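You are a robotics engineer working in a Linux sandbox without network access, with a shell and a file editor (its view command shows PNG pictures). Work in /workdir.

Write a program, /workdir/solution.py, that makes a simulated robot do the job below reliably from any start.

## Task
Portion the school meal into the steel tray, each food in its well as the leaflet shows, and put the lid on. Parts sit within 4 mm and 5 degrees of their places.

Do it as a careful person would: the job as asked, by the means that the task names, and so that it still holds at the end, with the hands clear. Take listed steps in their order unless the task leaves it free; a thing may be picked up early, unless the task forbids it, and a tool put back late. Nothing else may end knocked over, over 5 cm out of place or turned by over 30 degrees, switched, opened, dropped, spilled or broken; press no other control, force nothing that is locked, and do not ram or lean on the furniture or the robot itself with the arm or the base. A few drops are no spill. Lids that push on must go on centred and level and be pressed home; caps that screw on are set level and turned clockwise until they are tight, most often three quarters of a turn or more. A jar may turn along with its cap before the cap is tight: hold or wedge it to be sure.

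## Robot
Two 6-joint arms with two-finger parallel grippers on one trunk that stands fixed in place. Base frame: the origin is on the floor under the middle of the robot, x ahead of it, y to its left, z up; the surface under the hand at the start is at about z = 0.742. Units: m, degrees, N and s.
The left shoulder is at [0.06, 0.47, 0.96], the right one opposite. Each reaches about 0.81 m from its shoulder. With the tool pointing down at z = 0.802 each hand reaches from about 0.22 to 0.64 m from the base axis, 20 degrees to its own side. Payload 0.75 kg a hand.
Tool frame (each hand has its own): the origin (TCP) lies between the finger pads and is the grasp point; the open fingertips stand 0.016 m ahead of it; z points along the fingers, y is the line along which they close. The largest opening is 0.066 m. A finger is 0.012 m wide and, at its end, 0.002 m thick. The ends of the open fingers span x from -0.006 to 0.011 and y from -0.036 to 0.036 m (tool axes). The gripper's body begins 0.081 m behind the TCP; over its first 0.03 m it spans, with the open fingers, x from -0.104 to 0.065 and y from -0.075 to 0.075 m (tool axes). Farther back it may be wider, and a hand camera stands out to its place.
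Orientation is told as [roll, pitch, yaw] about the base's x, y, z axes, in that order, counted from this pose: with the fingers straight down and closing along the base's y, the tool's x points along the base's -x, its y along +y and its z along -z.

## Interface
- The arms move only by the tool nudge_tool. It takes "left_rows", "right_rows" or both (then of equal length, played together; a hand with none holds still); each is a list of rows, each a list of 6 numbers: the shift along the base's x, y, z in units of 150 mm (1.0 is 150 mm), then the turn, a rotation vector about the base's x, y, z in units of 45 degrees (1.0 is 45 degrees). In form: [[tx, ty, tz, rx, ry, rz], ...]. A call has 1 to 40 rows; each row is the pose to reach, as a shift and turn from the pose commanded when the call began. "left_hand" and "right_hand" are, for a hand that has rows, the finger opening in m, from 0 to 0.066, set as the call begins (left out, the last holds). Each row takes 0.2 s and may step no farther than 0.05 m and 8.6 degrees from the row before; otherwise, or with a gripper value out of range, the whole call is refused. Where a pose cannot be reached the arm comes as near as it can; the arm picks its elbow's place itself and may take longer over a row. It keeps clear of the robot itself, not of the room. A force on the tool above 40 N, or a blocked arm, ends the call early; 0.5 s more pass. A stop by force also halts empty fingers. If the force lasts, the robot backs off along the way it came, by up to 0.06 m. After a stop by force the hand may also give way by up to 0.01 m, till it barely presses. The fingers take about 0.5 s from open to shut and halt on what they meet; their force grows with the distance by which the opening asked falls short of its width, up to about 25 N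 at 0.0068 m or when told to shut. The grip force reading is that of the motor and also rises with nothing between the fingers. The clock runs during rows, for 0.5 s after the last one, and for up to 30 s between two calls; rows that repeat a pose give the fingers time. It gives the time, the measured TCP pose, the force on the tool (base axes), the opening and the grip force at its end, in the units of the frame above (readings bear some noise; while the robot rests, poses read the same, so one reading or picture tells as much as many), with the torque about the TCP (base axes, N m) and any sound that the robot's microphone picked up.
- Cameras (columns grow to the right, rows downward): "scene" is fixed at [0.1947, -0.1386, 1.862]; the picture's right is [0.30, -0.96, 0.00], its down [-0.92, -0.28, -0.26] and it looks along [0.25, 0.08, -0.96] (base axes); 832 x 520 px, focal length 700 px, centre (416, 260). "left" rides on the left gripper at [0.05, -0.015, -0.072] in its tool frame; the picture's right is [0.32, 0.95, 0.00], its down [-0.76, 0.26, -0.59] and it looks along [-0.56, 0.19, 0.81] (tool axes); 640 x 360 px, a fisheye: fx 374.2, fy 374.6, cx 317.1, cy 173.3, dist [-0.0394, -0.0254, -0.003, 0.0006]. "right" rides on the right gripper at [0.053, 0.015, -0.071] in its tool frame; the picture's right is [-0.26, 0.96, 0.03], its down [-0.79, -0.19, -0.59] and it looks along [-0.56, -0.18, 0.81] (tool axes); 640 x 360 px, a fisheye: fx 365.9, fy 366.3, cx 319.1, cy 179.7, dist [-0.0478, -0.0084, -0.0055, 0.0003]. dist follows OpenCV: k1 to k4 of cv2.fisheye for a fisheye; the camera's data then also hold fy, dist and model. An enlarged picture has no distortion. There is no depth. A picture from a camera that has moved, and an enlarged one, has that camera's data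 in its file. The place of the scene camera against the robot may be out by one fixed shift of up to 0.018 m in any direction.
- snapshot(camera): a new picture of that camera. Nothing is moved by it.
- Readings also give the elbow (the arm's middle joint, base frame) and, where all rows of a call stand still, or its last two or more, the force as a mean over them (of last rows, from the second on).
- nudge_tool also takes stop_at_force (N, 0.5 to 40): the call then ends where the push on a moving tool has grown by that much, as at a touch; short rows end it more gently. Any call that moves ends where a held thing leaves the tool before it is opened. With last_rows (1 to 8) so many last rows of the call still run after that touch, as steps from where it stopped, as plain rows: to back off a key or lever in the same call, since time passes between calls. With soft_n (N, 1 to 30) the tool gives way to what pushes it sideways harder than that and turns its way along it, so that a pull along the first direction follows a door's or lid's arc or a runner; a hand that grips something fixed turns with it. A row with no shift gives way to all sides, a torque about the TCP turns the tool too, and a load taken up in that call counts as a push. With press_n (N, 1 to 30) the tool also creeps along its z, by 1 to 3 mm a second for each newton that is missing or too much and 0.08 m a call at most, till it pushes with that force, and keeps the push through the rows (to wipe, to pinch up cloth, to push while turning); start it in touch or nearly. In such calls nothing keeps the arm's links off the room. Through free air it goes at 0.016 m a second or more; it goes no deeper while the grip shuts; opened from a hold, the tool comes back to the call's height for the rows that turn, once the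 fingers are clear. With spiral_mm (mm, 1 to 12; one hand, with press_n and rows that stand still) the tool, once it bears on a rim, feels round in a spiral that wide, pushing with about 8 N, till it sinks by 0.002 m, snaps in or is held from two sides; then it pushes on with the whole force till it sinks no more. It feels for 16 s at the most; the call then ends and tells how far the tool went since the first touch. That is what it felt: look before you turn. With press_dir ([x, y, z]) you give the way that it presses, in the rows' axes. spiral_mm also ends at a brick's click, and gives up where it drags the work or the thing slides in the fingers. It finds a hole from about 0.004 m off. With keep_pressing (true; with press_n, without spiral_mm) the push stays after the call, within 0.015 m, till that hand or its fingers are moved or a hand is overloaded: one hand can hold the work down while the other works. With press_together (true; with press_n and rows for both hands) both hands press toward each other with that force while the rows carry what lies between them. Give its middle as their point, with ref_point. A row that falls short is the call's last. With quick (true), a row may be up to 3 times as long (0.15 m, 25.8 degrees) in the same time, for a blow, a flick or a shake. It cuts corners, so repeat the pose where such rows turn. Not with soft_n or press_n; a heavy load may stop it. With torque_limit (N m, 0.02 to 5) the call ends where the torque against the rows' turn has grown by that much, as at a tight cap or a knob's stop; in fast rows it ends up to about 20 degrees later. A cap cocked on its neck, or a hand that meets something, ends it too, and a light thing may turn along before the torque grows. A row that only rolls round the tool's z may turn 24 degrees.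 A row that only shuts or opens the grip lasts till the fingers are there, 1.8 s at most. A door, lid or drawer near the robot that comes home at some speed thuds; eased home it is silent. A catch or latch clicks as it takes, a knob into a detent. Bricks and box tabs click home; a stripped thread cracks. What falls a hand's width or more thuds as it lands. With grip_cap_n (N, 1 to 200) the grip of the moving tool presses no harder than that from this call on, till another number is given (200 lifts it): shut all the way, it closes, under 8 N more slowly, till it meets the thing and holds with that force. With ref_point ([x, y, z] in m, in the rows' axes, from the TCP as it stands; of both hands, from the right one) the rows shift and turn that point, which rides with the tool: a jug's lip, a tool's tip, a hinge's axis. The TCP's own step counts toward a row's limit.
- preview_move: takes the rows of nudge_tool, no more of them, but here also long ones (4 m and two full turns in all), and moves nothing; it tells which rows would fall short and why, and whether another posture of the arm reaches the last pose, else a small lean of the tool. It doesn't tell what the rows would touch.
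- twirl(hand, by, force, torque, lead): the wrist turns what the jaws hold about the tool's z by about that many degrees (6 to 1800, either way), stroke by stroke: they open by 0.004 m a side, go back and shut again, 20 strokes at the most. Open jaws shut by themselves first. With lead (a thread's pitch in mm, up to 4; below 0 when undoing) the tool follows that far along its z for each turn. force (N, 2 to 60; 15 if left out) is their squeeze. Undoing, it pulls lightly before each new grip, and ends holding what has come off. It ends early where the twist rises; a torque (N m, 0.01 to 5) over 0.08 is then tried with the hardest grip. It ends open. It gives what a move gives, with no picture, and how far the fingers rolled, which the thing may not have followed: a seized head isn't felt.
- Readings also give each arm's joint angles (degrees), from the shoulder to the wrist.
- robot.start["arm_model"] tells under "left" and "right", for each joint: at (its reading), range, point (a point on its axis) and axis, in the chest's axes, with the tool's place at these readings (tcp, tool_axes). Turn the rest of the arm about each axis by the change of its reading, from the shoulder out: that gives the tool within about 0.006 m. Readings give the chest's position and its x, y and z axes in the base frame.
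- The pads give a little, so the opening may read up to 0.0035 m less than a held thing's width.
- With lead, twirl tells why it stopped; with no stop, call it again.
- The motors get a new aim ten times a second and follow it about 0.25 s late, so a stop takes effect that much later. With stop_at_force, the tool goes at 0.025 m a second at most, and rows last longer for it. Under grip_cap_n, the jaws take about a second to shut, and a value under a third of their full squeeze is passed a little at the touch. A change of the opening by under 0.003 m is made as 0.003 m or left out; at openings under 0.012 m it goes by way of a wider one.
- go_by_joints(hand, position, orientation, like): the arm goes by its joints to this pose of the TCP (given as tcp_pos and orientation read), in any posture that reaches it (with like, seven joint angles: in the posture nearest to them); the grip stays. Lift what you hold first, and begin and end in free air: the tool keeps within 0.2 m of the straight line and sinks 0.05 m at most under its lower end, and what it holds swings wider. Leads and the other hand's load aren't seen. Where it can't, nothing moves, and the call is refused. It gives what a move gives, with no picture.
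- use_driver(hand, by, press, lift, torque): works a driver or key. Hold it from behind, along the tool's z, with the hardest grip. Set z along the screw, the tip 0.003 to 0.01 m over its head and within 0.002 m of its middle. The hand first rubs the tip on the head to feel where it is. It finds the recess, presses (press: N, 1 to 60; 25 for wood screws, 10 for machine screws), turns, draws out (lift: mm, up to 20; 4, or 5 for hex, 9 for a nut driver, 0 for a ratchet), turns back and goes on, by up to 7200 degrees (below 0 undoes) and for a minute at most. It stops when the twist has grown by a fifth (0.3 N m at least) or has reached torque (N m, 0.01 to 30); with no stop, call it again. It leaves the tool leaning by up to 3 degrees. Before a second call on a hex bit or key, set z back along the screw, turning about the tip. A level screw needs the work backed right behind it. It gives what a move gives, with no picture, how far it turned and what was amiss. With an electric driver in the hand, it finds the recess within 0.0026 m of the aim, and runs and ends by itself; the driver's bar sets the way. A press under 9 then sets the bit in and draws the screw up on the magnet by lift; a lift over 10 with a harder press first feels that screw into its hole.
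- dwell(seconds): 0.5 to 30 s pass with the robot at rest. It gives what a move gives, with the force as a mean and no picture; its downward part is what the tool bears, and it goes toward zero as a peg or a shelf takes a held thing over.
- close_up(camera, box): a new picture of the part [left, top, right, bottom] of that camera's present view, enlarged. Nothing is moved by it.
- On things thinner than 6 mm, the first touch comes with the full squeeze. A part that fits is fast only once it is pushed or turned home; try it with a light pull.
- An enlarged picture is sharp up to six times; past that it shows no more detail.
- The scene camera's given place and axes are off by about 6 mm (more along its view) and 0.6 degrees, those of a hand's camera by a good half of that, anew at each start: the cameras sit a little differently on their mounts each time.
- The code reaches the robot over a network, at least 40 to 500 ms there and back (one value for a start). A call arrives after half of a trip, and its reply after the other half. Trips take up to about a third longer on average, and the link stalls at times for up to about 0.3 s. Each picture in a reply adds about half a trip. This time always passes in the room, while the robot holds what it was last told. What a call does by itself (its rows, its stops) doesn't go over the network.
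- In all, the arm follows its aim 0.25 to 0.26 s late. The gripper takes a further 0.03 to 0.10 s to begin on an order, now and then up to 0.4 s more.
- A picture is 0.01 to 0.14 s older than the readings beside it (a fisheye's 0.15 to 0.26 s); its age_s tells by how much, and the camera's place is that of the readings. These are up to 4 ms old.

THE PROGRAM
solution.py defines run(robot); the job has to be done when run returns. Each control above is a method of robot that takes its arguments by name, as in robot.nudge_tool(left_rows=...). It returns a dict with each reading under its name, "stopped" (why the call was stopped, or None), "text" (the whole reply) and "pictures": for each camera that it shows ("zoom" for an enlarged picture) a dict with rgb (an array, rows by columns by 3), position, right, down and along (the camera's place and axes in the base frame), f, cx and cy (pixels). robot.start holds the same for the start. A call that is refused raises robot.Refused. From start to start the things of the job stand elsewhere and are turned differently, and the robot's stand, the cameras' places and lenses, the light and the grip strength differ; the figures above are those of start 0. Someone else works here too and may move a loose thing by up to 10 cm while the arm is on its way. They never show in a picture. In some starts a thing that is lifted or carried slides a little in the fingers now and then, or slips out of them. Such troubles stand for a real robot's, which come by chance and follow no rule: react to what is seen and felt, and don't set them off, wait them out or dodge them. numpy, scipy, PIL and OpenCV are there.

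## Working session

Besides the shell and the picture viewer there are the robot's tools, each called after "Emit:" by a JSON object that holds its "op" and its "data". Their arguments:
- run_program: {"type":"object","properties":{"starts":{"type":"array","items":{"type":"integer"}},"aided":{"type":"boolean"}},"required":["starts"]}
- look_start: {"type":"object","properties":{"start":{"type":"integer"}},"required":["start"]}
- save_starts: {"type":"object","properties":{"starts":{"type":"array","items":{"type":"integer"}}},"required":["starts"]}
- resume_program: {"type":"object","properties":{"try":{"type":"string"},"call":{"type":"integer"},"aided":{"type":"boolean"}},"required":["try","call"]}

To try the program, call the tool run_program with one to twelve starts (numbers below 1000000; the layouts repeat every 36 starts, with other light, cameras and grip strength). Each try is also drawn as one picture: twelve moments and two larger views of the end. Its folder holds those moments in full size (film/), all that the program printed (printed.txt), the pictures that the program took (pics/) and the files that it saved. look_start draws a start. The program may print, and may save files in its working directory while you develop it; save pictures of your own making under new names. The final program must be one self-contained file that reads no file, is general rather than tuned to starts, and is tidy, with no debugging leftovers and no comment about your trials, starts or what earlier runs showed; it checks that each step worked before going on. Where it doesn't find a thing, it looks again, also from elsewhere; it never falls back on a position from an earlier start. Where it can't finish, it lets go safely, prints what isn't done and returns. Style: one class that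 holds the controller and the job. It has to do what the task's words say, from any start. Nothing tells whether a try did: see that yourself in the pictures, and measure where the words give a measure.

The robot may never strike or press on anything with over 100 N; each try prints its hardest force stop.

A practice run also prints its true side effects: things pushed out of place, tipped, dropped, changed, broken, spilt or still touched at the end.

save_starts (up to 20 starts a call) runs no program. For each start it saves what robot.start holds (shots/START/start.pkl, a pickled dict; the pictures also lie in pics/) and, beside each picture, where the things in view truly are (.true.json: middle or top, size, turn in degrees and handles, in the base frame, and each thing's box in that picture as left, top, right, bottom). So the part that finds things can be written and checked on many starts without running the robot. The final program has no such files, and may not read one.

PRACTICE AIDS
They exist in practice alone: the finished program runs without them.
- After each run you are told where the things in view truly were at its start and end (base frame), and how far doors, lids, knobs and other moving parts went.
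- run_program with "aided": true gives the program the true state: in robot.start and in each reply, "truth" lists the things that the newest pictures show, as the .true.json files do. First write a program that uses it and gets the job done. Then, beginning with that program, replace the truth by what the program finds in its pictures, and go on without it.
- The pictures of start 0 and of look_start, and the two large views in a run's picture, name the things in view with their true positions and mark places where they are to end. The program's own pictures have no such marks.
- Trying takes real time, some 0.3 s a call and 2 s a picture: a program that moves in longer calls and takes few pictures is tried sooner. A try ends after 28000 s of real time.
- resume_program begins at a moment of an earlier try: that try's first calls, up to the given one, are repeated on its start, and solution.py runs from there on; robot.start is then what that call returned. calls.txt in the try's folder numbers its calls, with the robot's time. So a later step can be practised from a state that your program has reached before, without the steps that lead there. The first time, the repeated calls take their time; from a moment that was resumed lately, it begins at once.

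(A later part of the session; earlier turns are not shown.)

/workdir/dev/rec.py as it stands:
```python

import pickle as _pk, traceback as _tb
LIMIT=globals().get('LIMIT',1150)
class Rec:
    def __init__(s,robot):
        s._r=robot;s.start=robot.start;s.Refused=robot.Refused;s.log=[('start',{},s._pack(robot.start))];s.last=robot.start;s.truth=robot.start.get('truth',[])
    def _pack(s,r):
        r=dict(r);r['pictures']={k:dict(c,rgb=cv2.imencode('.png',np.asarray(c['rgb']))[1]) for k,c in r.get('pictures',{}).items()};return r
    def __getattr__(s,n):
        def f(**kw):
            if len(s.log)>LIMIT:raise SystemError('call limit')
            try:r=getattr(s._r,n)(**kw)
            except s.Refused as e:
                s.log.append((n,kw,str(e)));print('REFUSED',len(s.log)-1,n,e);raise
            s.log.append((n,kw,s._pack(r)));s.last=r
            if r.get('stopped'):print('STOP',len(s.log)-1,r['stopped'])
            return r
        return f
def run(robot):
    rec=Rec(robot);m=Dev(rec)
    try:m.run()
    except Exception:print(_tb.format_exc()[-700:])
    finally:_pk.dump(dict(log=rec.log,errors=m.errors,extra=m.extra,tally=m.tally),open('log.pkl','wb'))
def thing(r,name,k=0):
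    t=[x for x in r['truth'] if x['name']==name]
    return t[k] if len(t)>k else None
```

```bash
cd /workdir && cat b.sh && wc -l src/*.py && ls runs | tail -20
```

```text
#!/bin/sh
cd /workdir; cat src/*.py dev/x0.py dev/$1.py dev/rec.py > solution.py; python -m py_compile solution.py
  172 src/a_head.py
  362 src/b_things.py
  208 src/c_plan.py
  368 src/d_class.py
  297 src/e_job.py
  137 src/f_slide.py
  197 src/g_lid.py
  120 src/h_run.py
 1861 total
026_start101
026_start102
026_start103
026_start11
026_start14
026_start15
026_start4
027_start104
027_start105
027_start106
027_start107
027_start108
027_start25
028_start25
029_start104
030_start105
031_start109
031_start110
031_start111
031_start114
```

```bash
cd /workdir && cat src/a_head.py src/b_things.py
```

```text
"""Portions the school meal into the steel tray and puts the lid on.

Lengths are in metres and angles in degrees. Poses are 4 x 4 matrices in the base frame; a hand's
pose is that of the point midway between its fingertips.
"""
from collections import Counter
from itertools import combinations, product
from types import SimpleNamespace

import cv2
import numpy as np
from scipy import ndimage
from scipy.spatial.transform import Rotation

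inv, norm = np.linalg.inv, np.linalg.norm


# ---------------------------------------------------------------------------------- geometry

def shift(x=0.0, y=0.0, z=0.0):
    """Translation; arrays give a stack of them."""
    step = np.stack(np.broadcast_arrays(x, y, z), -1)
    pose = np.tile(np.eye(4), step.shape[:-1] + (1, 1))
    pose[..., :3, 3] = step
    return pose


def turn(axis, degrees):
    """Rotation about 'x', 'y' or 'z'; an array gives a stack of them."""
    angle = np.radians(degrees)
    i, j = {'x': (1, 2), 'y': (2, 0), 'z': (0, 1)}[axis]
    pose = np.tile(np.eye(4), np.shape(angle) + (1, 1))
    pose[..., i, i] = pose[..., j, j] = np.cos(angle)
    pose[..., j, i], pose[..., i, j] = np.sin(angle), -np.sin(angle)
    return pose


def frame(position, rotation):
    pose = shift(*position)
    pose[:3, :3] = rotation.as_matrix()
    return pose


def level(x, y, z, yaw):
    return shift(x, y, z) @ turn('z', yaw)


def yaw_of(pose):
    return np.degrees(np.arctan2(pose[..., 1, 0], pose[..., 0, 0]))


def wrap(angle, period=360.0):
    return (angle + period / 2) % period - period / 2


def carry(pose, points):
    """Points moved by a pose, or by each of a stack of poses."""
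    return points @ np.swapaxes(pose[..., :3, :3], -1, -2) + pose[..., None, :3, 3]


def difference(start, end):
    """Shift and rotation vector, in base axes, that lead from one pose to another."""
    spin = Rotation.from_matrix(end[:3, :3] @ start[:3, :3].T)
    return np.r_[end[:3, 3] - start[:3, 3], spin.as_rotvec(degrees=True)]


def displaced(pose, change):
    """The inverse of difference."""
    spin = Rotation.from_rotvec(change[3:], degrees=True) * Rotation.from_matrix(pose[:3, :3])
    return frame(pose[:3, 3] + change[:3], spin)


def between(start, end, count):
    """So many poses on the straight way from start to end, without the start."""
    change = difference(start, end)
    return [displaced(start, change * (i + 1) / count) for i in range(count)]


def grid(*axes):
    """All combinations of the values given, as one flat array for each axis."""
    return [a.ravel() for a in np.meshgrid(*axes, indexing='ij')]


# ------------------------------------------------------------------------------------- robot

HANDS = ('left', 'right')
OTHER = {'left': 'right', 'right': 'left'}
SHOULDER = {'left': np.array([0.06, 0.47, 0.96]), 'right': np.array([0.06, -0.47, 0.96])}
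SENSE = {'left': np.array([-1, 1, 1, -1, 1, -1]), 'right': np.ones(6)}
UPPER_ARM, ELBOW_BEND = np.hypot(0.3, 0.06), np.degrees(np.arctan2(0.06, 0.3))
FOREARM, WRIST = 0.3, 0.1997
JOINT_RANGE = np.array([[-165, -95, 15, -165, -99, -166], [165, 67.5, 170, 165, 119, 166]])
JOINT_RESERVE = np.array([9, 2.4, 7, 9, 5.5, 8.5])
TIP = shift(0.0035, 0, 0.016)
TOOL_DOWN = turn('y', 180)
WIDE = 0.066
PARKED = np.array([-50, -8, 93, 0, 90, -50])
ALOFT = np.array([0, -8, 93, 0, 25, 0])
CALIBRATION_POSTURES = np.array([
    [41, -1, 86, 0, 83, -4], [52, 20, 70, -30, 80, -20], [23, 17, 53, 37, 94, 46],
    [49, 32, 46, 12, 94, 12], [40, -39, 111, -42, 59, -102], [-24, -8, 93, 31, 64, -154],
    [-13, 19, 101, 61, 81, -59], [8, 14, 145, 129, 77, -65], [5, -5, 90, 0, 80, 20],
    [25, -10, 88, 25, 70, 125]])
# Expected size of the errors that calibration finds. For each arm: six joint offsets, and the shift
# and turn of its base and of its camera; last, the shift and turn of the scene camera.
ERROR_SIZE = np.repeat([1.2, 3.0, 0.002, 0.6, 0.003, 0.25] * 2 + [0.012, 0.5], 3)


def forward(hand, joints):
    """TCP pose for the six joint angles."""
    a, b, c, d, e, f = np.moveaxis(joints * SENSE[hand], -1, 0)
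    return (shift(*SHOULDER[hand]) @ turn('z', a) @ turn('y', b + ELBOW_BEND) @ shift(z=UPPER_ARM)
            @ turn('y', c - ELBOW_BEND) @ shift(z=FOREARM)
            @ turn('z', d) @ turn('y', e) @ turn('z', f) @ shift(z=WRIST))


def inverse(hand, tcp, flipped=False, longest=UPPER_ARM + FOREARM - 1e-6):
    """Joint angles for a TCP pose; for one out of reach, those that come nearest."""
    x, y, z = np.moveaxis(tcp[..., :3, 3] - WRIST * tcp[..., :3, 2] - SHOULDER[hand], -1, 0)
    span = np.clip(np.sqrt(x * x + y * y + z * z), 0.02, longest)
    a = np.degrees(np.arctan2(y, x))
    rise = np.arccos((UPPER_ARM ** 2 + span ** 2 - FOREARM ** 2) / (2 * UPPER_ARM * span))
    b = np.degrees(np.arctan2(np.hypot(x, y), z) - rise)
    c = np.degrees(np.arccos((span ** 2 - UPPER_ARM ** 2 - FOREARM ** 2)
                             / (2 * UPPER_ARM * FOREARM)))
    m = turn('y', -b - c) @ turn('z', -a) @ tcp
    s = -1 if flipped else 1
    d, e, f = np.degrees([np.arctan2(s * m[..., 1, 2], s * m[..., 0, 2]),
                          s * np.arccos(np.clip(m[..., 2, 2], -1, 1)),
                          np.arctan2(s * m[..., 2, 1], -s * m[..., 2, 0])])
    return np.stack([a, b - ELBOW_BEND, c + ELBOW_BEND, d, e, f], -1) * SENSE[hand]


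def in_range(joints, spare=0.0):
    return np.all((joints > JOINT_RANGE[0] + spare) & (joints < JOINT_RANGE[1] - spare), -1)


def joint_lag(joints):
    """How far each joint's command must lead it against weight, and against friction."""
    forearm = FOREARM * np.sin(np.radians(joints[1] + joints[2]))
    reach = forearm + UPPER_ARM * np.sin(np.radians(joints[1] + ELBOW_BEND))
    return (np.array([0, -2.42 * reach, -2.0 * forearm, 0, 0.05, 0]),
            np.array([0.28, 0.05 + 1.45 * abs(reach), 0.42, 0.1, 0.1, 0.26]))


def finger_points(opening, side, depths):
    """Corners of one finger's cross sections at these distances from its tip."""
    depth, edge, outer = grid(depths, (-1, 1), (0, 1))
    return np.c_[edge * (0.0052 + 0.24 * depth) - 0.04 * depth,
                 side * (opening / 2 + 0.04 * depth + outer * (0.002 + 0.29 * depth)), -depth]


def project(view, points):
    local = carry(inv(view.pose), points)
    return view.centre + view.focal * local[..., :2] / np.maximum(local[..., 2:], 1e-3)


def rays(view, pixels):
    """Unit rays through pixels, in the camera's axes."""
    ray = np.c_[(pixels - view.centre) / view.focal, np.ones(len(pixels))]
    return ray / norm(ray, axis=1, keepdims=True)


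def sample(image, pixels):
    return cv2.remap(image, np.clip(pixels, -9, 9999).astype(np.float32), None, cv2.INTER_LINEAR)


def blank_out(view, points):
    """Clears the part of a view's mask that the convex body with these points covers."""
    pixels = np.clip(project(view, points), -9999, 9999).round().astype(np.int32)
    cv2.fillConvexPoly(view.mask, cv2.convexHull(pixels), 0)


# ------------------------------------------------------------------------------------ things
# Shapes are written in millimetres at nominal size, round the middle of the thing's foot. The
# tray's x points to its three dots and its y to the small wells.

def ring(half_x, half_y, radius, z, x=0.0, y=0.0):
    """A level rectangle with rounded corners."""
    quarter, angle = np.radians(grid((0, 90, 180, 270), np.linspace(0, 90, 7)))
    corner = np.sign(np.c_[np.cos(quarter + 0.7), np.sin(quarter + 0.7)])
    flat = (corner * [half_x - radius, half_y - radius] + [x, y]
            + radius * np.c_[np.cos(quarter + angle), np.sin(quarter + angle)])
    return np.c_[flat, np.full(len(flat), z)] / 1000


def disc(radius, z, x=0.0, y=0.0):
    return ring(radius, radius, radius, z, x, y)


def slab(half_outline, *layers):
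    """An outline that is symmetric about x, at each of several (height, size) layers."""
    return np.array([(size * x, side * size * y, z) for x, y in half_outline
                     for side in (-1, 1) for z, size in layers]) / 1000


def loaf(z, *sections):
    """A body along x, given by the x, y, half width and half height of its cross sections."""
    angle = np.radians(np.arange(0, 360, 22.5))
    across = np.c_[0 * angle, np.cos(angle), np.sin(angle)]
    across /= norm(across, 3, axis=1, keepdims=True)
    return np.vstack([across * [0, wide, high] + [x, y, z] for x, y, wide, high in sections]) / 1000


# Half sizes, corner radius and middle of each well at the rim.
WELLS = [(42.4, 41.0, 18, -89.3, 51.8), (42.4, 41.0, 18, 0, 51.8), (42.4, 41.0, 18, 89.3, 51.8),
         (48.6, 48.6, 48.6, -82.9, -44.2), (79.4, 49.0, 19, 52.0, -43.9)]
RIM, WELL_FLOOR, WELL_TAPER, DIVIDER = 0.045, 0.004, 0.0088, 0.0079
PAN_FLOOR, PAN_RIM, PAN_WALL = 0.0043, 0.023, 0.02
LID_FOOT, LID_HEIGHT = 0.0475, 0.015
RIND = [(-30.3, 0), (-26.3, 23.3)]
WORK_AREA = (0.55, -0.15, 0.742), (0.42, 0.75)  # middle and half size

# A thing is a list of convex outlines, each with the way in which its inside differs from the
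# outside; CONTRAST gives that as weights of red, green and blue.
CONTRAST = {'steel': (1, -1, 0), 'blue': (0, -1, 1), 'warm': (1, 0, -1),
            'dark': (-0.1, -0.1, -0.1), 'bright': (0.25, 0.25, 0.25), 'orange': (1, -0.5, -0.5)}
SHAPES = {
    'tray': [(np.r_[ring(141.8, 103.1, 16, 46), ring(141.8, 103.1, 16, 44)], 'steel')]
    + [(ring(a, b, r, 45, x, y), 'dark') for a, b, r, x, y in WELLS]
    + [(disc(3.8, 46.5, 137.6, y), 'orange') for y in (-11.6, 0, 11.6)],
    'lid': [(np.r_[ring(147, 108.6, 21, 0), ring(147, 108.6, 21, 6),
                   ring(141.7, 103.2, 14, 15)], 'steel'), (disc(19.5, 15.5), 'orange')],
    'pan': [(np.r_[ring(160, 145, 29, 20.5), ring(145.7, 130.7, 15, 0)], 'blue')],
    'rice': [(np.r_[disc(21.6, 0), disc(22.9, 29.5), disc(17.6, 37.5)], 'warm'),
             (disc(17.6, 37.5), 'bright')],
    'corn': [(np.r_[disc(22.6, 0), disc(23.8, 33.8)], 'warm'), (disc(23.5, 33.8), 'warm'),
             (disc(10, 35.5), 'warm')],
    'tempeh': [(np.r_[ring(26, 14.5, 8, 0), ring(31, 19.6, 10.4, 6.4), ring(31, 19.6, 10.4, 9.6),
                      ring(29.2, 17.5, 7.8, 12.9), ring(25, 13.5, 8, 16)], 'warm')],
    'melon': [(slab([*rind, (29.1, 17)], (low, 1), (22.7, 1)), 'warm') for rind, low in (
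        (RIND, 0), (RIND, 22.6), ([(-25.2, 0), (-22.3, 22)], 22.6))],
    'drumstick': [(loaf(15.2, (-33.6, -1.2, 4, 3), (-31.5, -0.7, 12, 6), (-27, -0.4, 17.8, 13.3),
                        (-20, 0.2, 22.6, 14.3), (-12, -0.6, 22.3, 15.2), (-3, 0.1, 20.3, 15),
                        (9, 2.3, 15, 14), (21, 1.8, 7.1, 4.5)), 'warm'),
                  (loaf(14.3, (18, 1, 6.8, 6), (28, 1, 6.8, 6), (31.5, 1, 5.2, 5), (35, 1, 1.5, 1.5)),
                   'warm')]}
# The least turn after which a thing is as before (15 stands for any), and the foods' colours.
PERIOD = {'tray': 360, 'lid': 180, 'pan': 180,
          'rice': 15, 'corn': 15, 'tempeh': 180, 'melon': 360, 'drumstick': 360}
COLOUR = {'rice': (200, 196, 188), 'corn': (200, 175, 85), 'tempeh': (170, 130, 75),
          'melon': (190, 85, 85), 'drumstick': (120, 85, 58)}
RECOGNISED = 0.58  # the least share of a food's outline that must lie on edges


def thing_at(kind, pose, scale=1.0):
    """A thing; its token makes it equal to itself alone."""
    return SimpleNamespace(token=object(), kind=kind, pose=pose, scale=scale, match=0.0, seen=0.0)


def body(thing):
    """All points of a thing's shape, in the base frame."""
    return carry(thing.pose, np.vstack([points for points, _ in SHAPES[thing.kind]]) * thing.scale)


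def half_size(thing):
    return np.vstack([points for points, _ in SHAPES[thing.kind]]).max(0) * thing.scale


def middle_of(thing):
    return (thing.pose @ shift(z=half_size(thing)[2] / 2))[:3, 3]


def distance(thing, other):
    return norm(middle_of(thing) - middle_of(other))


def lies_in(thing, vessel):
    return np.all(np.abs(carry(inv(vessel.pose), middle_of(thing))[0, :2]) < half_size(vessel)[:2])


def misfit(thing, pose):
    """How far a thing is from a pose, in multiples of what the task allows.

    Its height, which is seen less well, counts half."""
    change = difference(thing.pose, pose)
    spin = wrap(yaw_of(pose) - yaw_of(thing.pose), PERIOD[thing.kind]) * (PERIOD[thing.kind] > 15)
    tilt = np.degrees(norm(thing.pose[:3, 2] - pose[:3, 2]))
    return max(norm(change[:3] * [1, 1, 0.5]) / 0.004, np.hypot(spin, tilt) / 5)


# ------------------------------------------------------------------------------------ seeing

def without(view, things):
    """A view with these things masked."""
    masked = SimpleNamespace(**{**vars(view), 'mask': view.mask.copy()})
    for thing in things:
        blank_out(masked, body(thing))
    return masked


def likeness(rgb, look):
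    """From 0 to 1, how much each pixel has the given look."""
    red, green, blue = np.moveaxis(np.log(rgb + 8), -1, 0)
    score = {'dark': lambda: (4.5 - green) / 10, 'bright': lambda: (green - 4.6) / 10,
             'table': lambda: np.minimum(green - red - 0.13, green - blue + 0.1),
             'steel': lambda: red - green + 0.14,
             'blue': lambda: np.minimum(blue - green - 0.14, blue - red - 0.35),
             'warm': lambda: 0.5 * (red - blue + 0.25),
             'orange': lambda: red - np.maximum(green, blue) - 0.13}[look]()
    return np.clip(0.5 + 5 * score, 0, 1)


def plan_view(views, middle, half, cell):
    """The views' colours on a level plane round a point, and how far each is to be trusted."""
    x, y = np.meshgrid(*[np.arange(-round(h / cell), round(h / cell) + 1) * cell for h in half],
                       indexing='ij')
    points = np.dstack([x, y, 0 * x]) + middle
    layers = []
    for view in views:
        pixels, sight = project(view, points), view.pose[:3, 3] - points
        trust = sample(view.mask, pixels) * (sight[..., 2] / norm(sight, axis=2)) ** 3
        layers.append((sample(view.rgb, pixels), trust.astype(np.float32)))
    return SimpleNamespace(points=points, cell=cell, layers=layers)


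def evidence(plan, look):
    total = sum(trust * likeness(rgb, look) for rgb, trust in plan.layers)
    return (total + 0.01) / (sum(trust for _, trust in plan.layers) + 0.02)


def search(plan, thing, yaws):
    """For each yaw and each cell of a plan view, how well a thing's outlines would fit there."""
    side = int(norm(body(thing)[:, :2], axis=1).max() / plan.cell) + 6
    stamps = {}
    for points, look in SHAPES[thing.kind]:
        inside = np.zeros((2 * side + 1,) * 2, np.uint8)
        corners = carry(thing.pose, points * thing.scale)[:, 1::-1] / plan.cell + side
        cv2.fillConvexPoly(inside, cv2.convexHull((16 * corners).astype(np.int32)), 1, shift=4)
        stamps[look] = np.maximum(stamps.get(look, 0), inside.astype(np.float32))
    scores = np.zeros((len(yaws),) + plan.points.shape[:2], np.float32)
    for look, inside in stamps.items():
        stamp = inside - cv2.GaussianBlur(inside, None, 2)
        stamp *= {'dark': 4, 'orange': 0.3}.get(look, 1) / np.maximum(stamp, 0).sum()
        seen = evidence(plan, look)
        for score, yaw in zip(scores, yaws):
            spin = cv2.getRotationMatrix2D((side, side), float(yaw), 1)
            score += cv2.filter2D(seen, -1, cv2.warpAffine(stamp, spin, stamp.shape))
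    return scores


def outline(view, thing, spacing):
    """Points on a thing's outlines in one view, their outward directions and their contrasts."""
    hulls, found = [], []
    for points, look in SHAPES[thing.kind]:
        pixels = project(view, carry(thing.pose, points * thing.scale)).astype(np.float32)
        loop = cv2.convexHull(pixels, returnPoints=False).ravel()
        loop = np.r_[loop, loop[0]]
        sides = np.diff(points[loop], axis=0)
        ends = np.cumsum(norm(sides, axis=1) + 1e-9)
        along = np.linspace(0, ends[-1], max(int(ends[-1] / spacing), 12), endpoint=False) + 1e-4
        i = np.searchsorted(ends, along)
        back = (ends[i] - along) / (norm(sides[i], axis=1) + 1e-9)
        outward = np.diff(pixels[loop], axis=0)[i, ::-1] * [1, -1]
        found.append(np.c_[points[loop[i + 1]] - sides[i] * back[:, None],
                           outward / (norm(outward, axis=1, keepdims=True) + 1e-9),
                           np.tile(CONTRAST[look], (len(i), 1))])
        hulls.append(pixels[loop])
    if thing.kind == 'drumstick':
        for i, hull in enumerate(hulls[::-1]):
            pixels = project(view, carry(thing.pose, found[i][:, :3] * thing.scale))
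            found[i] = found[i][[cv2.pointPolygonTest(hull, tuple(p), False) < 0 for p in pixels]]
    return np.hsplit(np.vstack(found), [3, 5])


def adjusted(thing, change):
    """A thing shifted, turned about its middle, and scaled."""
    middle = shift(z=half_size(thing)[2] / 2)
    return thing_at(thing.kind, displaced(thing.pose @ middle, change[:6]) @ inv(middle),
                    thing.scale + change[6])


def edge_profiles(view, thing, spread, offsets):
    """Edge strength across the outline, and how far each unit of spread would move the outline."""
    points, outward, weights = outline(view, thing, 0.003 if half_size(thing)[0] < 0.1 else 0.007)
    placed = [carry(t.pose, points * t.scale)
              for t in [thing] + [adjusted(thing, 0.01 * change) for change in np.diag(spread)]]
    pixels = project(view, np.array(placed))
    pixel_size = (norm(rays(view, pixels[0] + outward) - rays(view, pixels[0]), axis=1)
                  * norm(placed[0] - view.pose[:3, 3], axis=1))
    slopes = 100 * np.sum((pixels[1:] - pixels[0]) * outward, 2).T * pixel_size[:, None]
    taps = pixels[0][:, None] + outward[:, None] * (offsets / pixel_size[:, None])[..., None]
    along = (outward[:, ::-1] * [0.0005, -0.0005] / pixel_size[:, None])[:, None]
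    colours = np.mean([sample(view.rgb, taps + step * along) for step in range(-2, 3)], 0)
    blur = max(1.3, 0.6 * np.median(pixel_size) / (offsets[1] - offsets[0]))

    def fall(profile):
        return -2.5 * blur * ndimage.gaussian_filter1d(profile, blur, 1, order=1, mode='nearest')
    if thing.kind in COLOUR:  # steel mirrors the food's own colour, so any change counts
        change = fall(np.log(colours + 12))
        edges = norm(1.5 * change - 0.92 * change.mean(2, keepdims=True), axis=2)
        edges -= ndimage.gaussian_filter1d(edges, 4 * blur, mode='nearest')
    else:
        light = np.minimum(colours.mean((1, 2)), colours[:, -len(offsets) // 3:].mean((1, 2))) + 15
        edges = fall(np.sum(colours * weights[:, None], 2) / light[:, None])
    clear = ndimage.minimum_filter1d(sample(view.mask, taps), int(4 * blur) + 1)
    visible = clear[:, len(offsets) // 2] > 0
    return (edges * clear)[visible], slopes[visible], pixel_size[visible], [visible.mean()]


def fit(thing, views, spread, reach, hidden_by=()):
    """Moves a thing's model onto its outlines in the views.

    spread tells how unsure x, y, z, the three turns and the scale are, and reach how far off the
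    outlines may be. The result's match is the share of the outline in view that lies on an edge,
    and its seen how many whole outlines' worth were in view."""
    spread, state, views = np.array(spread), np.zeros(7), [without(v, hidden_by) for v in views]
    for stage, span in enumerate(np.maximum(reach * np.array([1, 0.6, 0.35, 0.2, 0.1]), 0.0025)):
        offsets = np.linspace(-1.3, 1.3, 53) * span
        now = adjusted(thing, state * spread)
        profiles = [edge_profiles(view, now, spread, offsets) for view in views]
        if sum(len(profile[0]) for profile in profiles) < 8:
            return thing_at(thing.kind, thing.pose, thing.scale)
        edges, slopes, pixel_size, seen = map(np.concatenate, zip(*profiles))
        strength, rows = np.tanh(np.maximum(edges, 0) / 0.2), np.arange(len(edges))
        if stage == 0:
            steps = np.zeros((15 * 15 * 9, 7))
            steps[:, [0, 1, 5]] = np.transpose(grid(*[np.linspace(-1, 1, n) for n in (15, 15, 9)]))
            steps *= np.minimum(span / (np.abs(slopes).max(0) + 1e-9), 2.5)
            taps = np.clip(steps @ slopes.T / (offsets[1] - offsets[0]) + 26.5, 0, 52).astype(int)
            state += steps[np.argmax(strength[rows, taps].mean(1) - 0.003 * np.sum(steps ** 2, 1))]
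            continue
        peaks = strength * (edges == ndimage.maximum_filter1d(edges, 7))
        best = np.argmax(peaks * np.exp(-2 * (offsets / span) ** 2), 1)
        found, noise = offsets[best], np.hypot(span / 6, 0.6 * pixel_size)
        step = np.zeros(7)
        for slack in (3, 2, 1.5, 1, 1):
            miss = (found - slopes @ step) / noise / slack
            weighted = slopes.T * peaks[rows, best] / noise ** 2 / (1 + miss ** 2 / 2) ** 2 / 4
            step = np.linalg.solve(weighted @ slopes + np.eye(7), weighted @ found - state)
        state += step
    result = adjusted(thing, state * spread)
    close = np.abs(found - slopes @ step) < np.hypot(0.0012, pixel_size)
    result.match, result.seen = np.mean(close & (peaks[rows, best] > 0.25)), seen.sum()
    result.miss = found - slopes @ step #DEV
    return result


def steep_views(views, thing, most=8):
    """The views that show most of a thing from above."""
    def worth(view):
        sight = view.pose[:3, 3] - thing.pose[:3, 3]
        return sample(view.mask, project(view, body(thing)[None])).mean() * sight[2] / norm(sight)
    return [view for view in sorted(views, key=worth, reverse=True)[:most] if worth(view) > 0.1]


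def sightings(kind, scale, views, middle, half, count):
    """The likeliest places of a thing on a level area, each with a few of its likeliest yaws."""
    thing, large = thing_at(kind, np.eye(4), scale), kind not in COLOUR
    top = half_size(thing)[2] * (1 if large else 0.7)
    plan = plan_view(views, np.add(middle, [0, 0, top]), half, 0.004 if large else 0.002)
    yaws = np.arange(0, PERIOD[kind], 4 if large else 15)
    scores = search(plan, thing, yaws)
    for _ in range(count):
        _, i, j = np.unravel_index(scores.argmax(), scores.shape)
        near = np.s_[:, max(i - 10, 0):i + 11, max(j - 10, 0):j + 11]
        for _ in range(int(yaws[-1] // 90) + 1):
            k, i, j = np.unravel_index(scores[near].argmax(), scores[near].shape)
            scores[near][np.abs(wrap(yaws - yaws[k])) < 50] = -1
            yield thing_at(kind, level(*plan.points[near[1:]][i, j, :2], middle[2], yaws[k]), scale)


def locate(kind, scales, views, middle, half, unsure=(0.0, 0.0), hidden_by=(), enough=0.52):
    """Finds the tray, lid or pan; None if it fails. unsure is the spread of height and scale."""
    found = []
    for scale in scales:
        for thing in sightings(kind, scale, views, middle, half, 2):
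            chosen = steep_views(views, thing)
            for reach in (0.022, 0.008):
                thing = fit(thing, chosen, (0.01, 0.01, unsure[0], 0, 0, 3, unsure[1]), reach,
                            hidden_by)
            found.append((thing.match * min(thing.seen / 1.2, 1), thing))
    worth, best = max(found, key=lambda option: option[0])
    return best if worth > enough else None


def tint_angle(rgb, kind):
    """The angle between the tint of these colours and that of a kind of food."""
    seen, wanted = (np.log((c + 1.0) / (c[..., 1:2] + 1)) + [0, 0.25, 0] for c in (rgb, np.array(COLOUR[kind])))
    return np.degrees(np.arccos(seen @ wanted / (norm(seen, axis=-1) * norm(wanted) + 1e-6)))


def off_colour(food, views):
    """How far the tint that is seen at a food's place is from the one that it should have."""
    points = middle_of(food) + np.dstack(grid(*[np.linspace(-0.009, 0.009, 4)] * 3))
    seen = [sample(v.rgb, project(v, points))[sample(v.mask, project(v, points)) > 0] for v in views]
    return tint_angle(np.median(np.vstack(seen + [[0, 9, 0]]), 0), food.kind)


def patches(kind, views, middle, half, heights=(0,)):
    """Points round a middle at which the views show a patch of a food's colour, clearest first."""
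    points, scores = [], []
    for height in heights:
        plan = plan_view(views, np.add(middle, [0, 0, height]), half, 0.003)
        alike = sum(trust * np.exp(-(tint_angle(rgb, kind) / 22) ** 2) * np.minimum(rgb[..., 0] / COLOUR[kind][0], 1)
                    for rgb, trust in plan.layers) / (sum(trust for _, trust in plan.layers) + 0.01)
        scores.append(ndimage.gaussian_filter(alike, 3.5) - 0.6 * ndimage.gaussian_filter(alike, 10))
        points.append(plan.points)
    scores = np.array(scores)
    peaks = (scores == ndimage.maximum_filter(scores, 13)) & (scores > 0.05)
    return np.array(points)[peaks][np.argsort(-scores[peaks])]


def tumbled(kind, scale, views, point, table):
    """The best fit of a food that lies in any attitude near a point; upright ones are favoured."""
    options = []
    for foot, yaw in product((WELL_FLOOR, PAN_RIM, RIM), range(0, PERIOD[kind], 24)):
        options.append((thing_at(kind, level(*point[:2], table + foot, yaw), scale), 0))
    for tilt, toward, yaw in product((45, 90), range(0, 360, 45), range(0, PERIOD[kind], 45)):
        food = thing_at(kind, turn('z', toward) @ turn('y', tilt) @ turn('z', yaw), scale)
        food.pose = shift(*point - middle_of(food)) @ food.pose
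        options.append((food, 12))
    for reach, keep in ((0.016, 30), (0.012, 12), (0.007, 5), (0.004, 1)):
        options = [(fit(food, views, (0.006, 0.006, 0.006, tilt, tilt, 12, 0), reach), tilt)
                   for food, tilt in options]
        options = sorted(options, key=lambda option: option[1] / 200 - option[0].match)[:keep]
    return options[0][0]


def find_foods(kinds, scale, views, middle, half):
    """As many as can be found of these foods, standing on a level area."""
    options, taken, kinds = [], [], list(kinds)
    for kind in dict.fromkeys(kinds):
        for food in sightings(kind, scale, views, middle, half, 14):
            tint = off_colour(food, views)
            if tint < 45:
                for reach in (0.01, 0.004):
                    food = fit(food, views, (0.005, 0.005, 0.001, 0, 0, 8, 0), reach)
                options.append((food.match * min(food.seen / 0.7, 1) - tint / 150, food))
    for worth, food in sorted(options, key=lambda option: -option[0]):
        if worth > RECOGNISED and food.kind in kinds and all(distance(food, t) > 0.025 for t in taken):
            kinds.remove(food.kind)
            taken.append(food)
    return taken
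```

```bash
cd /workdir && cat src/c_plan.py
```

```text
# ---------------------------------------------------------------------------------- planning

# The leaflet's steps in their order: each food with the place of its foot in the tray.
MENU = [('rice', 51.5, -42.4, 0), ('rice', 4.6, -42.4, 0), ('rice', 98.3, -42.4, 0),
        ('corn', -85.8, 49.4, 0), ('drumstick', 87.8, 49.2, 0),
        ('melon', -80.8, -41.9, 0), ('tempeh', 0.5, 49.5, 0), ('tempeh', 0.5, 49.5, 16)]
# The holds on each food: where the pads bear (x and z), the hand's yaw, the width, and a cost.
HOLDS = {'rice': [(0, 20, 0, 45.5, 0)], 'corn': [(0, 21, 0, 47, 0)],
         'tempeh': [(0, 9.5, 0, 38.5, 0), (0, 12, 0, 38.5, 14)],
         'drumstick': [(x, z, yaw, 45, cost) for x, z, cost in ((-14, 16.5, 0), (-9, 18, 14))
                       for yaw in (0, 180)],
         'melon': [(-1.5, 14.5, yaw, 42.5, 0) for yaw in (0, 180)]
         + [(-1.5, 14.5, yaw, 58.5, 12) for yaw in (90, 270)]}
GENTLE, EMPTY = 5, 0.02  # the grip on food in newtons; the opening under which none is held
MAP_CORNER, MAP_CELLS = np.array([-0.2, -1.2]), (1300, 2100)  # the map has cells of 1 mm
MARGINS = (-2, 0, 1, 2, 4, 7)
CROWDING = np.array([np.inf, 45, 25, 15, 8, 3, 0])  # cost by the number of margins that are kept
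AWKWARD = 60  # the cost of a move above which it pays to shift other things first
# The shifts and turns by which a vessel may slide; the small ones lie closer together.
SLIDES, TRAY_TURNS = 0.07 * np.sinh(np.linspace(-1.9, 1.9, 31)), 33 * np.sinh(np.linspace(-2, 2, 27))
PAN_TURNS = np.arange(-24, 25, 8)
TRUNK = np.transpose(grid((-0.2, 0.188), (-0.6, 0.6), [0.87]))
# The lid is taken from the side, one finger over and one under it.
SIDEWAYS = turn('y', 90) @ turn('z', 90)
BITE, DROOP, SKIRT, OVERSHOOT = 0.046, 4.0, 0.006, 0.005
# Pitches of the hand to choose from, open and shut on the lid: for taking it and for leaving it.
TAKING, LEAVING = np.array([[18, 8], [30, 14], [42, 20]]), np.array([[20, 13], [28, 15], [38, 20]])


def cheapest(ways):
    return min(ways, key=lambda way: way.cost, default=SimpleNamespace(cost=np.inf))


def hand_points(opening):
    """Points on the fingers, and a little outside the gripper's rail, housing, camera and wrist."""
    depths = np.r_[0:0.051:0.005, 0.06, 0.075]
    blocks = [((-0.033, 0.033), np.linspace(-0.08, 0.08, 5), (-0.093, -0.135)),
              ((-0.13, -0.1, -0.065), (-0.04, 0.04), (-0.1, -0.17)),
              ((0.05, 0.08), (-0.04, 0.04), (-0.07, -0.12)),
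              ((-0.04, 0.04), (-0.04, 0.04), (-0.2, -0.25))]
    return np.vstack([finger_points(opening, side, depths) for side in (-1, 1)]
                     + [np.transpose(grid(*block)) for block in blocks])


def food_grips(food):
    """Hand poses on a food, in rows that are alike by its symmetry, with each row's width and cost."""
    hold, lean, cant = grid(range(len(HOLDS[food.kind])), np.arange(-48, 49, 6), (-6, 0, 6))
    x, z, yaw, width, cost = np.array(HOLDS[food.kind])[hold].T
    size = food.scale / 1000
    grips = (level(x * size, 0, z * size, yaw) @ TOOL_DOWN @ turn('x', cant) @ turn('y', lean)
             @ shift(z=0.0055))
    return (turn('z', np.arange(0, 360, PERIOD[food.kind])) @ grips[:, None], size * width[:, None],
            cost + (lean / 10) ** 2 + (lean / 24) ** 4 + 3 * np.abs(cant))


def vessel_grips(vessel):
    """Hand poses that pinch the tray's rim or dividers, or the pan's wall, and their costs."""
    if vessel.kind == 'tray':
        spots = np.array([(x, DIVIDER, 0) for x in (0, 0.02, 0.075, 0.1)]
                         + [(x, 0.045, 90) for x in (-0.137, -0.0447, 0.0447, 0.137)]
                         + [(x, -0.044, 90) for x in (-0.137, 0.137)]
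                         + [(0, 0.098, 0), (0, -0.098, 0)])
        height, cant = RIM - 0.016, 0
    else:
        along = np.linspace(-0.1, 0.1, 7)
        spots = np.array([spot for a in along for s in (-1, 1)
                          for spot in ((a * 1.15, s * 0.134, 90 + 90 * s), (s * 0.149, a, 90 * s))])
        height, cant = 0.01, 20
    spot, flip, lean = grid(range(len(spots)), (0, 180), np.arange(-40, 41, 10))
    x, y, yaw = spots[spot].T
    return (level(x * vessel.scale, y * vessel.scale, height * vessel.scale, yaw) @ turn('x', cant)
            @ TOOL_DOWN @ turn('y', lean) @ turn('z', flip)), (lean / 10) ** 2


def lid_grips(lid):
    """Ways to take the lid, each with a frame on its edge whose x points inward."""
    side, along, heading, roll = grid((0, 90, 180, 270), np.linspace(-0.1, 0.1, 11),
                                      np.arange(-45, 46, 15), (0, 180))
    depth, length = half_size(lid)[np.array([side // 90 % 2, 1 - side // 90 % 2])]
    lever = along * np.cos(np.radians(heading)) + depth * np.sin(np.radians(heading))
    return [SimpleNamespace(edge=turn('z', side[i]) @ shift(-depth[i], along[i]), across=2 * depth[i],
                            heading=heading[i], roll=roll[i],
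                            cost=(heading[i] / 8) ** 2 + (lever[i] / 0.012) ** 2)
            for i in np.flatnonzero((np.abs(lever) < 0.07) & (np.abs(along) < length - 0.045))]


def at_edge(grip, x, z, pitch, opening=WIDE):
    """The hand's pose in the frame of the lid's edge, with its lower fingertip at x and z."""
    return (turn('z', grip.heading) @ shift(x, 0, z) @ turn('y', pitch) @ shift(z=opening / 2)
            @ SIDEWAYS @ turn('z', grip.roll))


def taking_lid(grip, pitches):
    """Hand poses in the lid's frame: before its edge, under it, and bearing it."""
    slope, _ = np.radians(pitches)
    return grip.edge @ at_edge(
        grip, np.array([-0.03, BITE * np.cos(slope), BITE]),
        np.array([-0.01, -0.004 - BITE * np.sin(slope), 0.0028 * pitches[1] - 0.014]), pitches[[0, 0, 1]])


def holding_lid(grip):
    """The pose of the shut hand in the lid's frame."""
    return grip.edge @ at_edge(grip, BITE, 0.004, -DROOP, 0.009)


def hinged(grip, pitches):
    """The lid's pose relative to its seat, when it leans on the rim opposite the grip."""
    hinge = grip.edge @ shift(grip.across - 0.005, 0, SKIRT)
    return shift(z=-0.004) @ hinge @ turn('y', pitches[1] + DROOP) @ inv(hinge)


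def leaving_lid(grip, pitches):
    """Hand poses in the frame of the lid's seat: holding it hinged up, lowered, at its edge, and clear.

    The hand pitches down only at the end, since the lid would slide inward on a steep finger."""
    finger = at_edge(grip, 0.02, SKIRT + 0.011, np.maximum(pitches[0], [0, 0, 36]))
    return np.array([hinged(grip, pitches) @ holding_lid(grip),
                     *grip.edge @ shift(np.array([0, -0.024, -0.055])) @ finger])


def underside(thing, part=1.0):
    """Points all over a thing's foot."""
    x, y = grid(*[np.linspace(-part, part, int(h / 0.012) + 2) * h for h in half_size(thing)[:2]])
    return carry(thing.pose, np.c_[x, y, 0 * x])


def rim_of(vessel):
    """Points round a vessel, in its own frame."""
    foot = carry(inv(vessel.pose), underside(vessel))
    sides = np.sum(np.abs(foot[:, :2]) > 0.99 * half_size(vessel)[:2], 1, keepdims=True)
    return (foot * np.where(sides == 2, 0.96, 1))[sides[:, 0] > 0]


def stretch(hand, wrists, spare=0.0):
    """The cost of having the wrist at these points; infinite where it can't also rise from there."""
    span = spare + np.maximum(*[norm(wrists + [0, 0, up] - SHOULDER[hand], axis=-1) for up in (0, 0.06)])
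    roomy = norm((wrists - SHOULDER[hand])[..., :2], axis=-1) > 0.15 + spare
    return np.where(roomy & (span < 0.6), 600 * np.maximum(span - 0.589, 0), np.inf)


def wrist_of(poses):
    return (poses @ inv(TIP) @ shift(z=-WRIST))[..., :3, 3]


def cells(points):
    index = np.clip((points[..., :2] - MAP_CORNER) * 1000 + 0.5, 0, np.subtract(MAP_CELLS, 1))
    return tuple(np.moveaxis(index.astype(np.int32), -1, 0))


def paint(chart, points, value):
    cv2.fillConvexPoly(chart, cv2.convexHull(np.c_[cells(points)[::-1]]), value)


def grown(chart, cell_count):
    """A map with its high parts widened, or narrowed for a count below zero."""
    brush = cv2.getStructuringElement(cv2.MORPH_ELLIPSE, (2 * abs(cell_count) + 1,) * 2)
    return (cv2.dilate if cell_count > 0 else cv2.erode)(chart, brush)


def relief(table, things):
    """A map of heights in millimetres, with these things standing on a table of that height."""
    chart = np.full(MAP_CELLS, table, np.int16)
    for thing in things:
        layers = [body(thing)]
        for depth in np.linspace(0, 1, 10) if thing.kind in ('tray', 'pan') else ():
            if thing.kind == 'tray':
                inset, z = 1000 * WELL_TAPER * depth, 1000 * (RIM + (WELL_FLOOR - RIM) * depth)
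                hollows = [ring(a - inset, b - inset, r - inset, z, x, y) for a, b, r, x, y in WELLS]
            else:
                inset, z = 6 + 14 * depth, 1000 * (PAN_RIM + (PAN_FLOOR - PAN_RIM) * depth)
                hollows = [ring(160 - inset, 145 - inset, 29 - inset, z)]
            layers += [carry(thing.pose, hollow * thing.scale) for hollow in hollows]
        for points in layers:
            paint(chart, points, int(1000 * points[:, 2].max()))
    return chart


def crowding(charts, poses, openings):
    """The cost of each hand pose by how close it comes to things, given a map for each margin."""
    shut, spread = hand_points(0), hand_points(1) - hand_points(0)
    costs = np.zeros(len(poses))
    for part in np.array_split(np.arange(len(poses)), len(poses) // 2000 + 1):
        points = carry(poses[part], shut + spread * openings[part, None, None])
        where, heights = cells(points), 1000 * points[..., 2]
        costs[part] = CROWDING[sum(np.all(heights > chart[where], -1) for chart in charts)]
    return costs


def map_table(views, height, things):
    """Maps of the table top and of the ground's height, on which all unknown things count as tall."""
    half = np.array(MAP_CELLS) / 2000
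    plan = plan_view([without(view, things) for view in views], (*MAP_CORNER + half, height), half,
                     0.005)
    known = np.zeros(MAP_CELLS, np.uint8)
    for thing in things:
        paint(known, body(thing), 1)
    green = cv2.resize(evidence(plan, 'table'), MAP_CELLS[::-1])
    parts = ndimage.label(grown(grown((green > 0.6).astype(np.uint8) | grown(known, 25), -15), 15))[0]
    top = np.zeros(MAP_CELLS, np.uint8)
    bare = (parts == parts[cells(things[0].pose[:3, 3])]) & (green > 0.6)
    cv2.fillConvexPoly(top, cv2.convexHull(cv2.findNonZero(bare.astype(np.uint8))), 1)
    behind = np.maximum.accumulate(top) & (np.arange(MAP_CELLS[1]) > cells(SHOULDER['right'])[1])
    clutter = grown(grown((top | behind) & (green < 0.35) & (grown(known, 15) == 0), -25), 33)
    ground = int(1000 * height) + 300 * clutter.astype(np.int16)
    paint(ground, TRUNK, int(1000 * TRUNK[0, 2]))
    return top, ground
```

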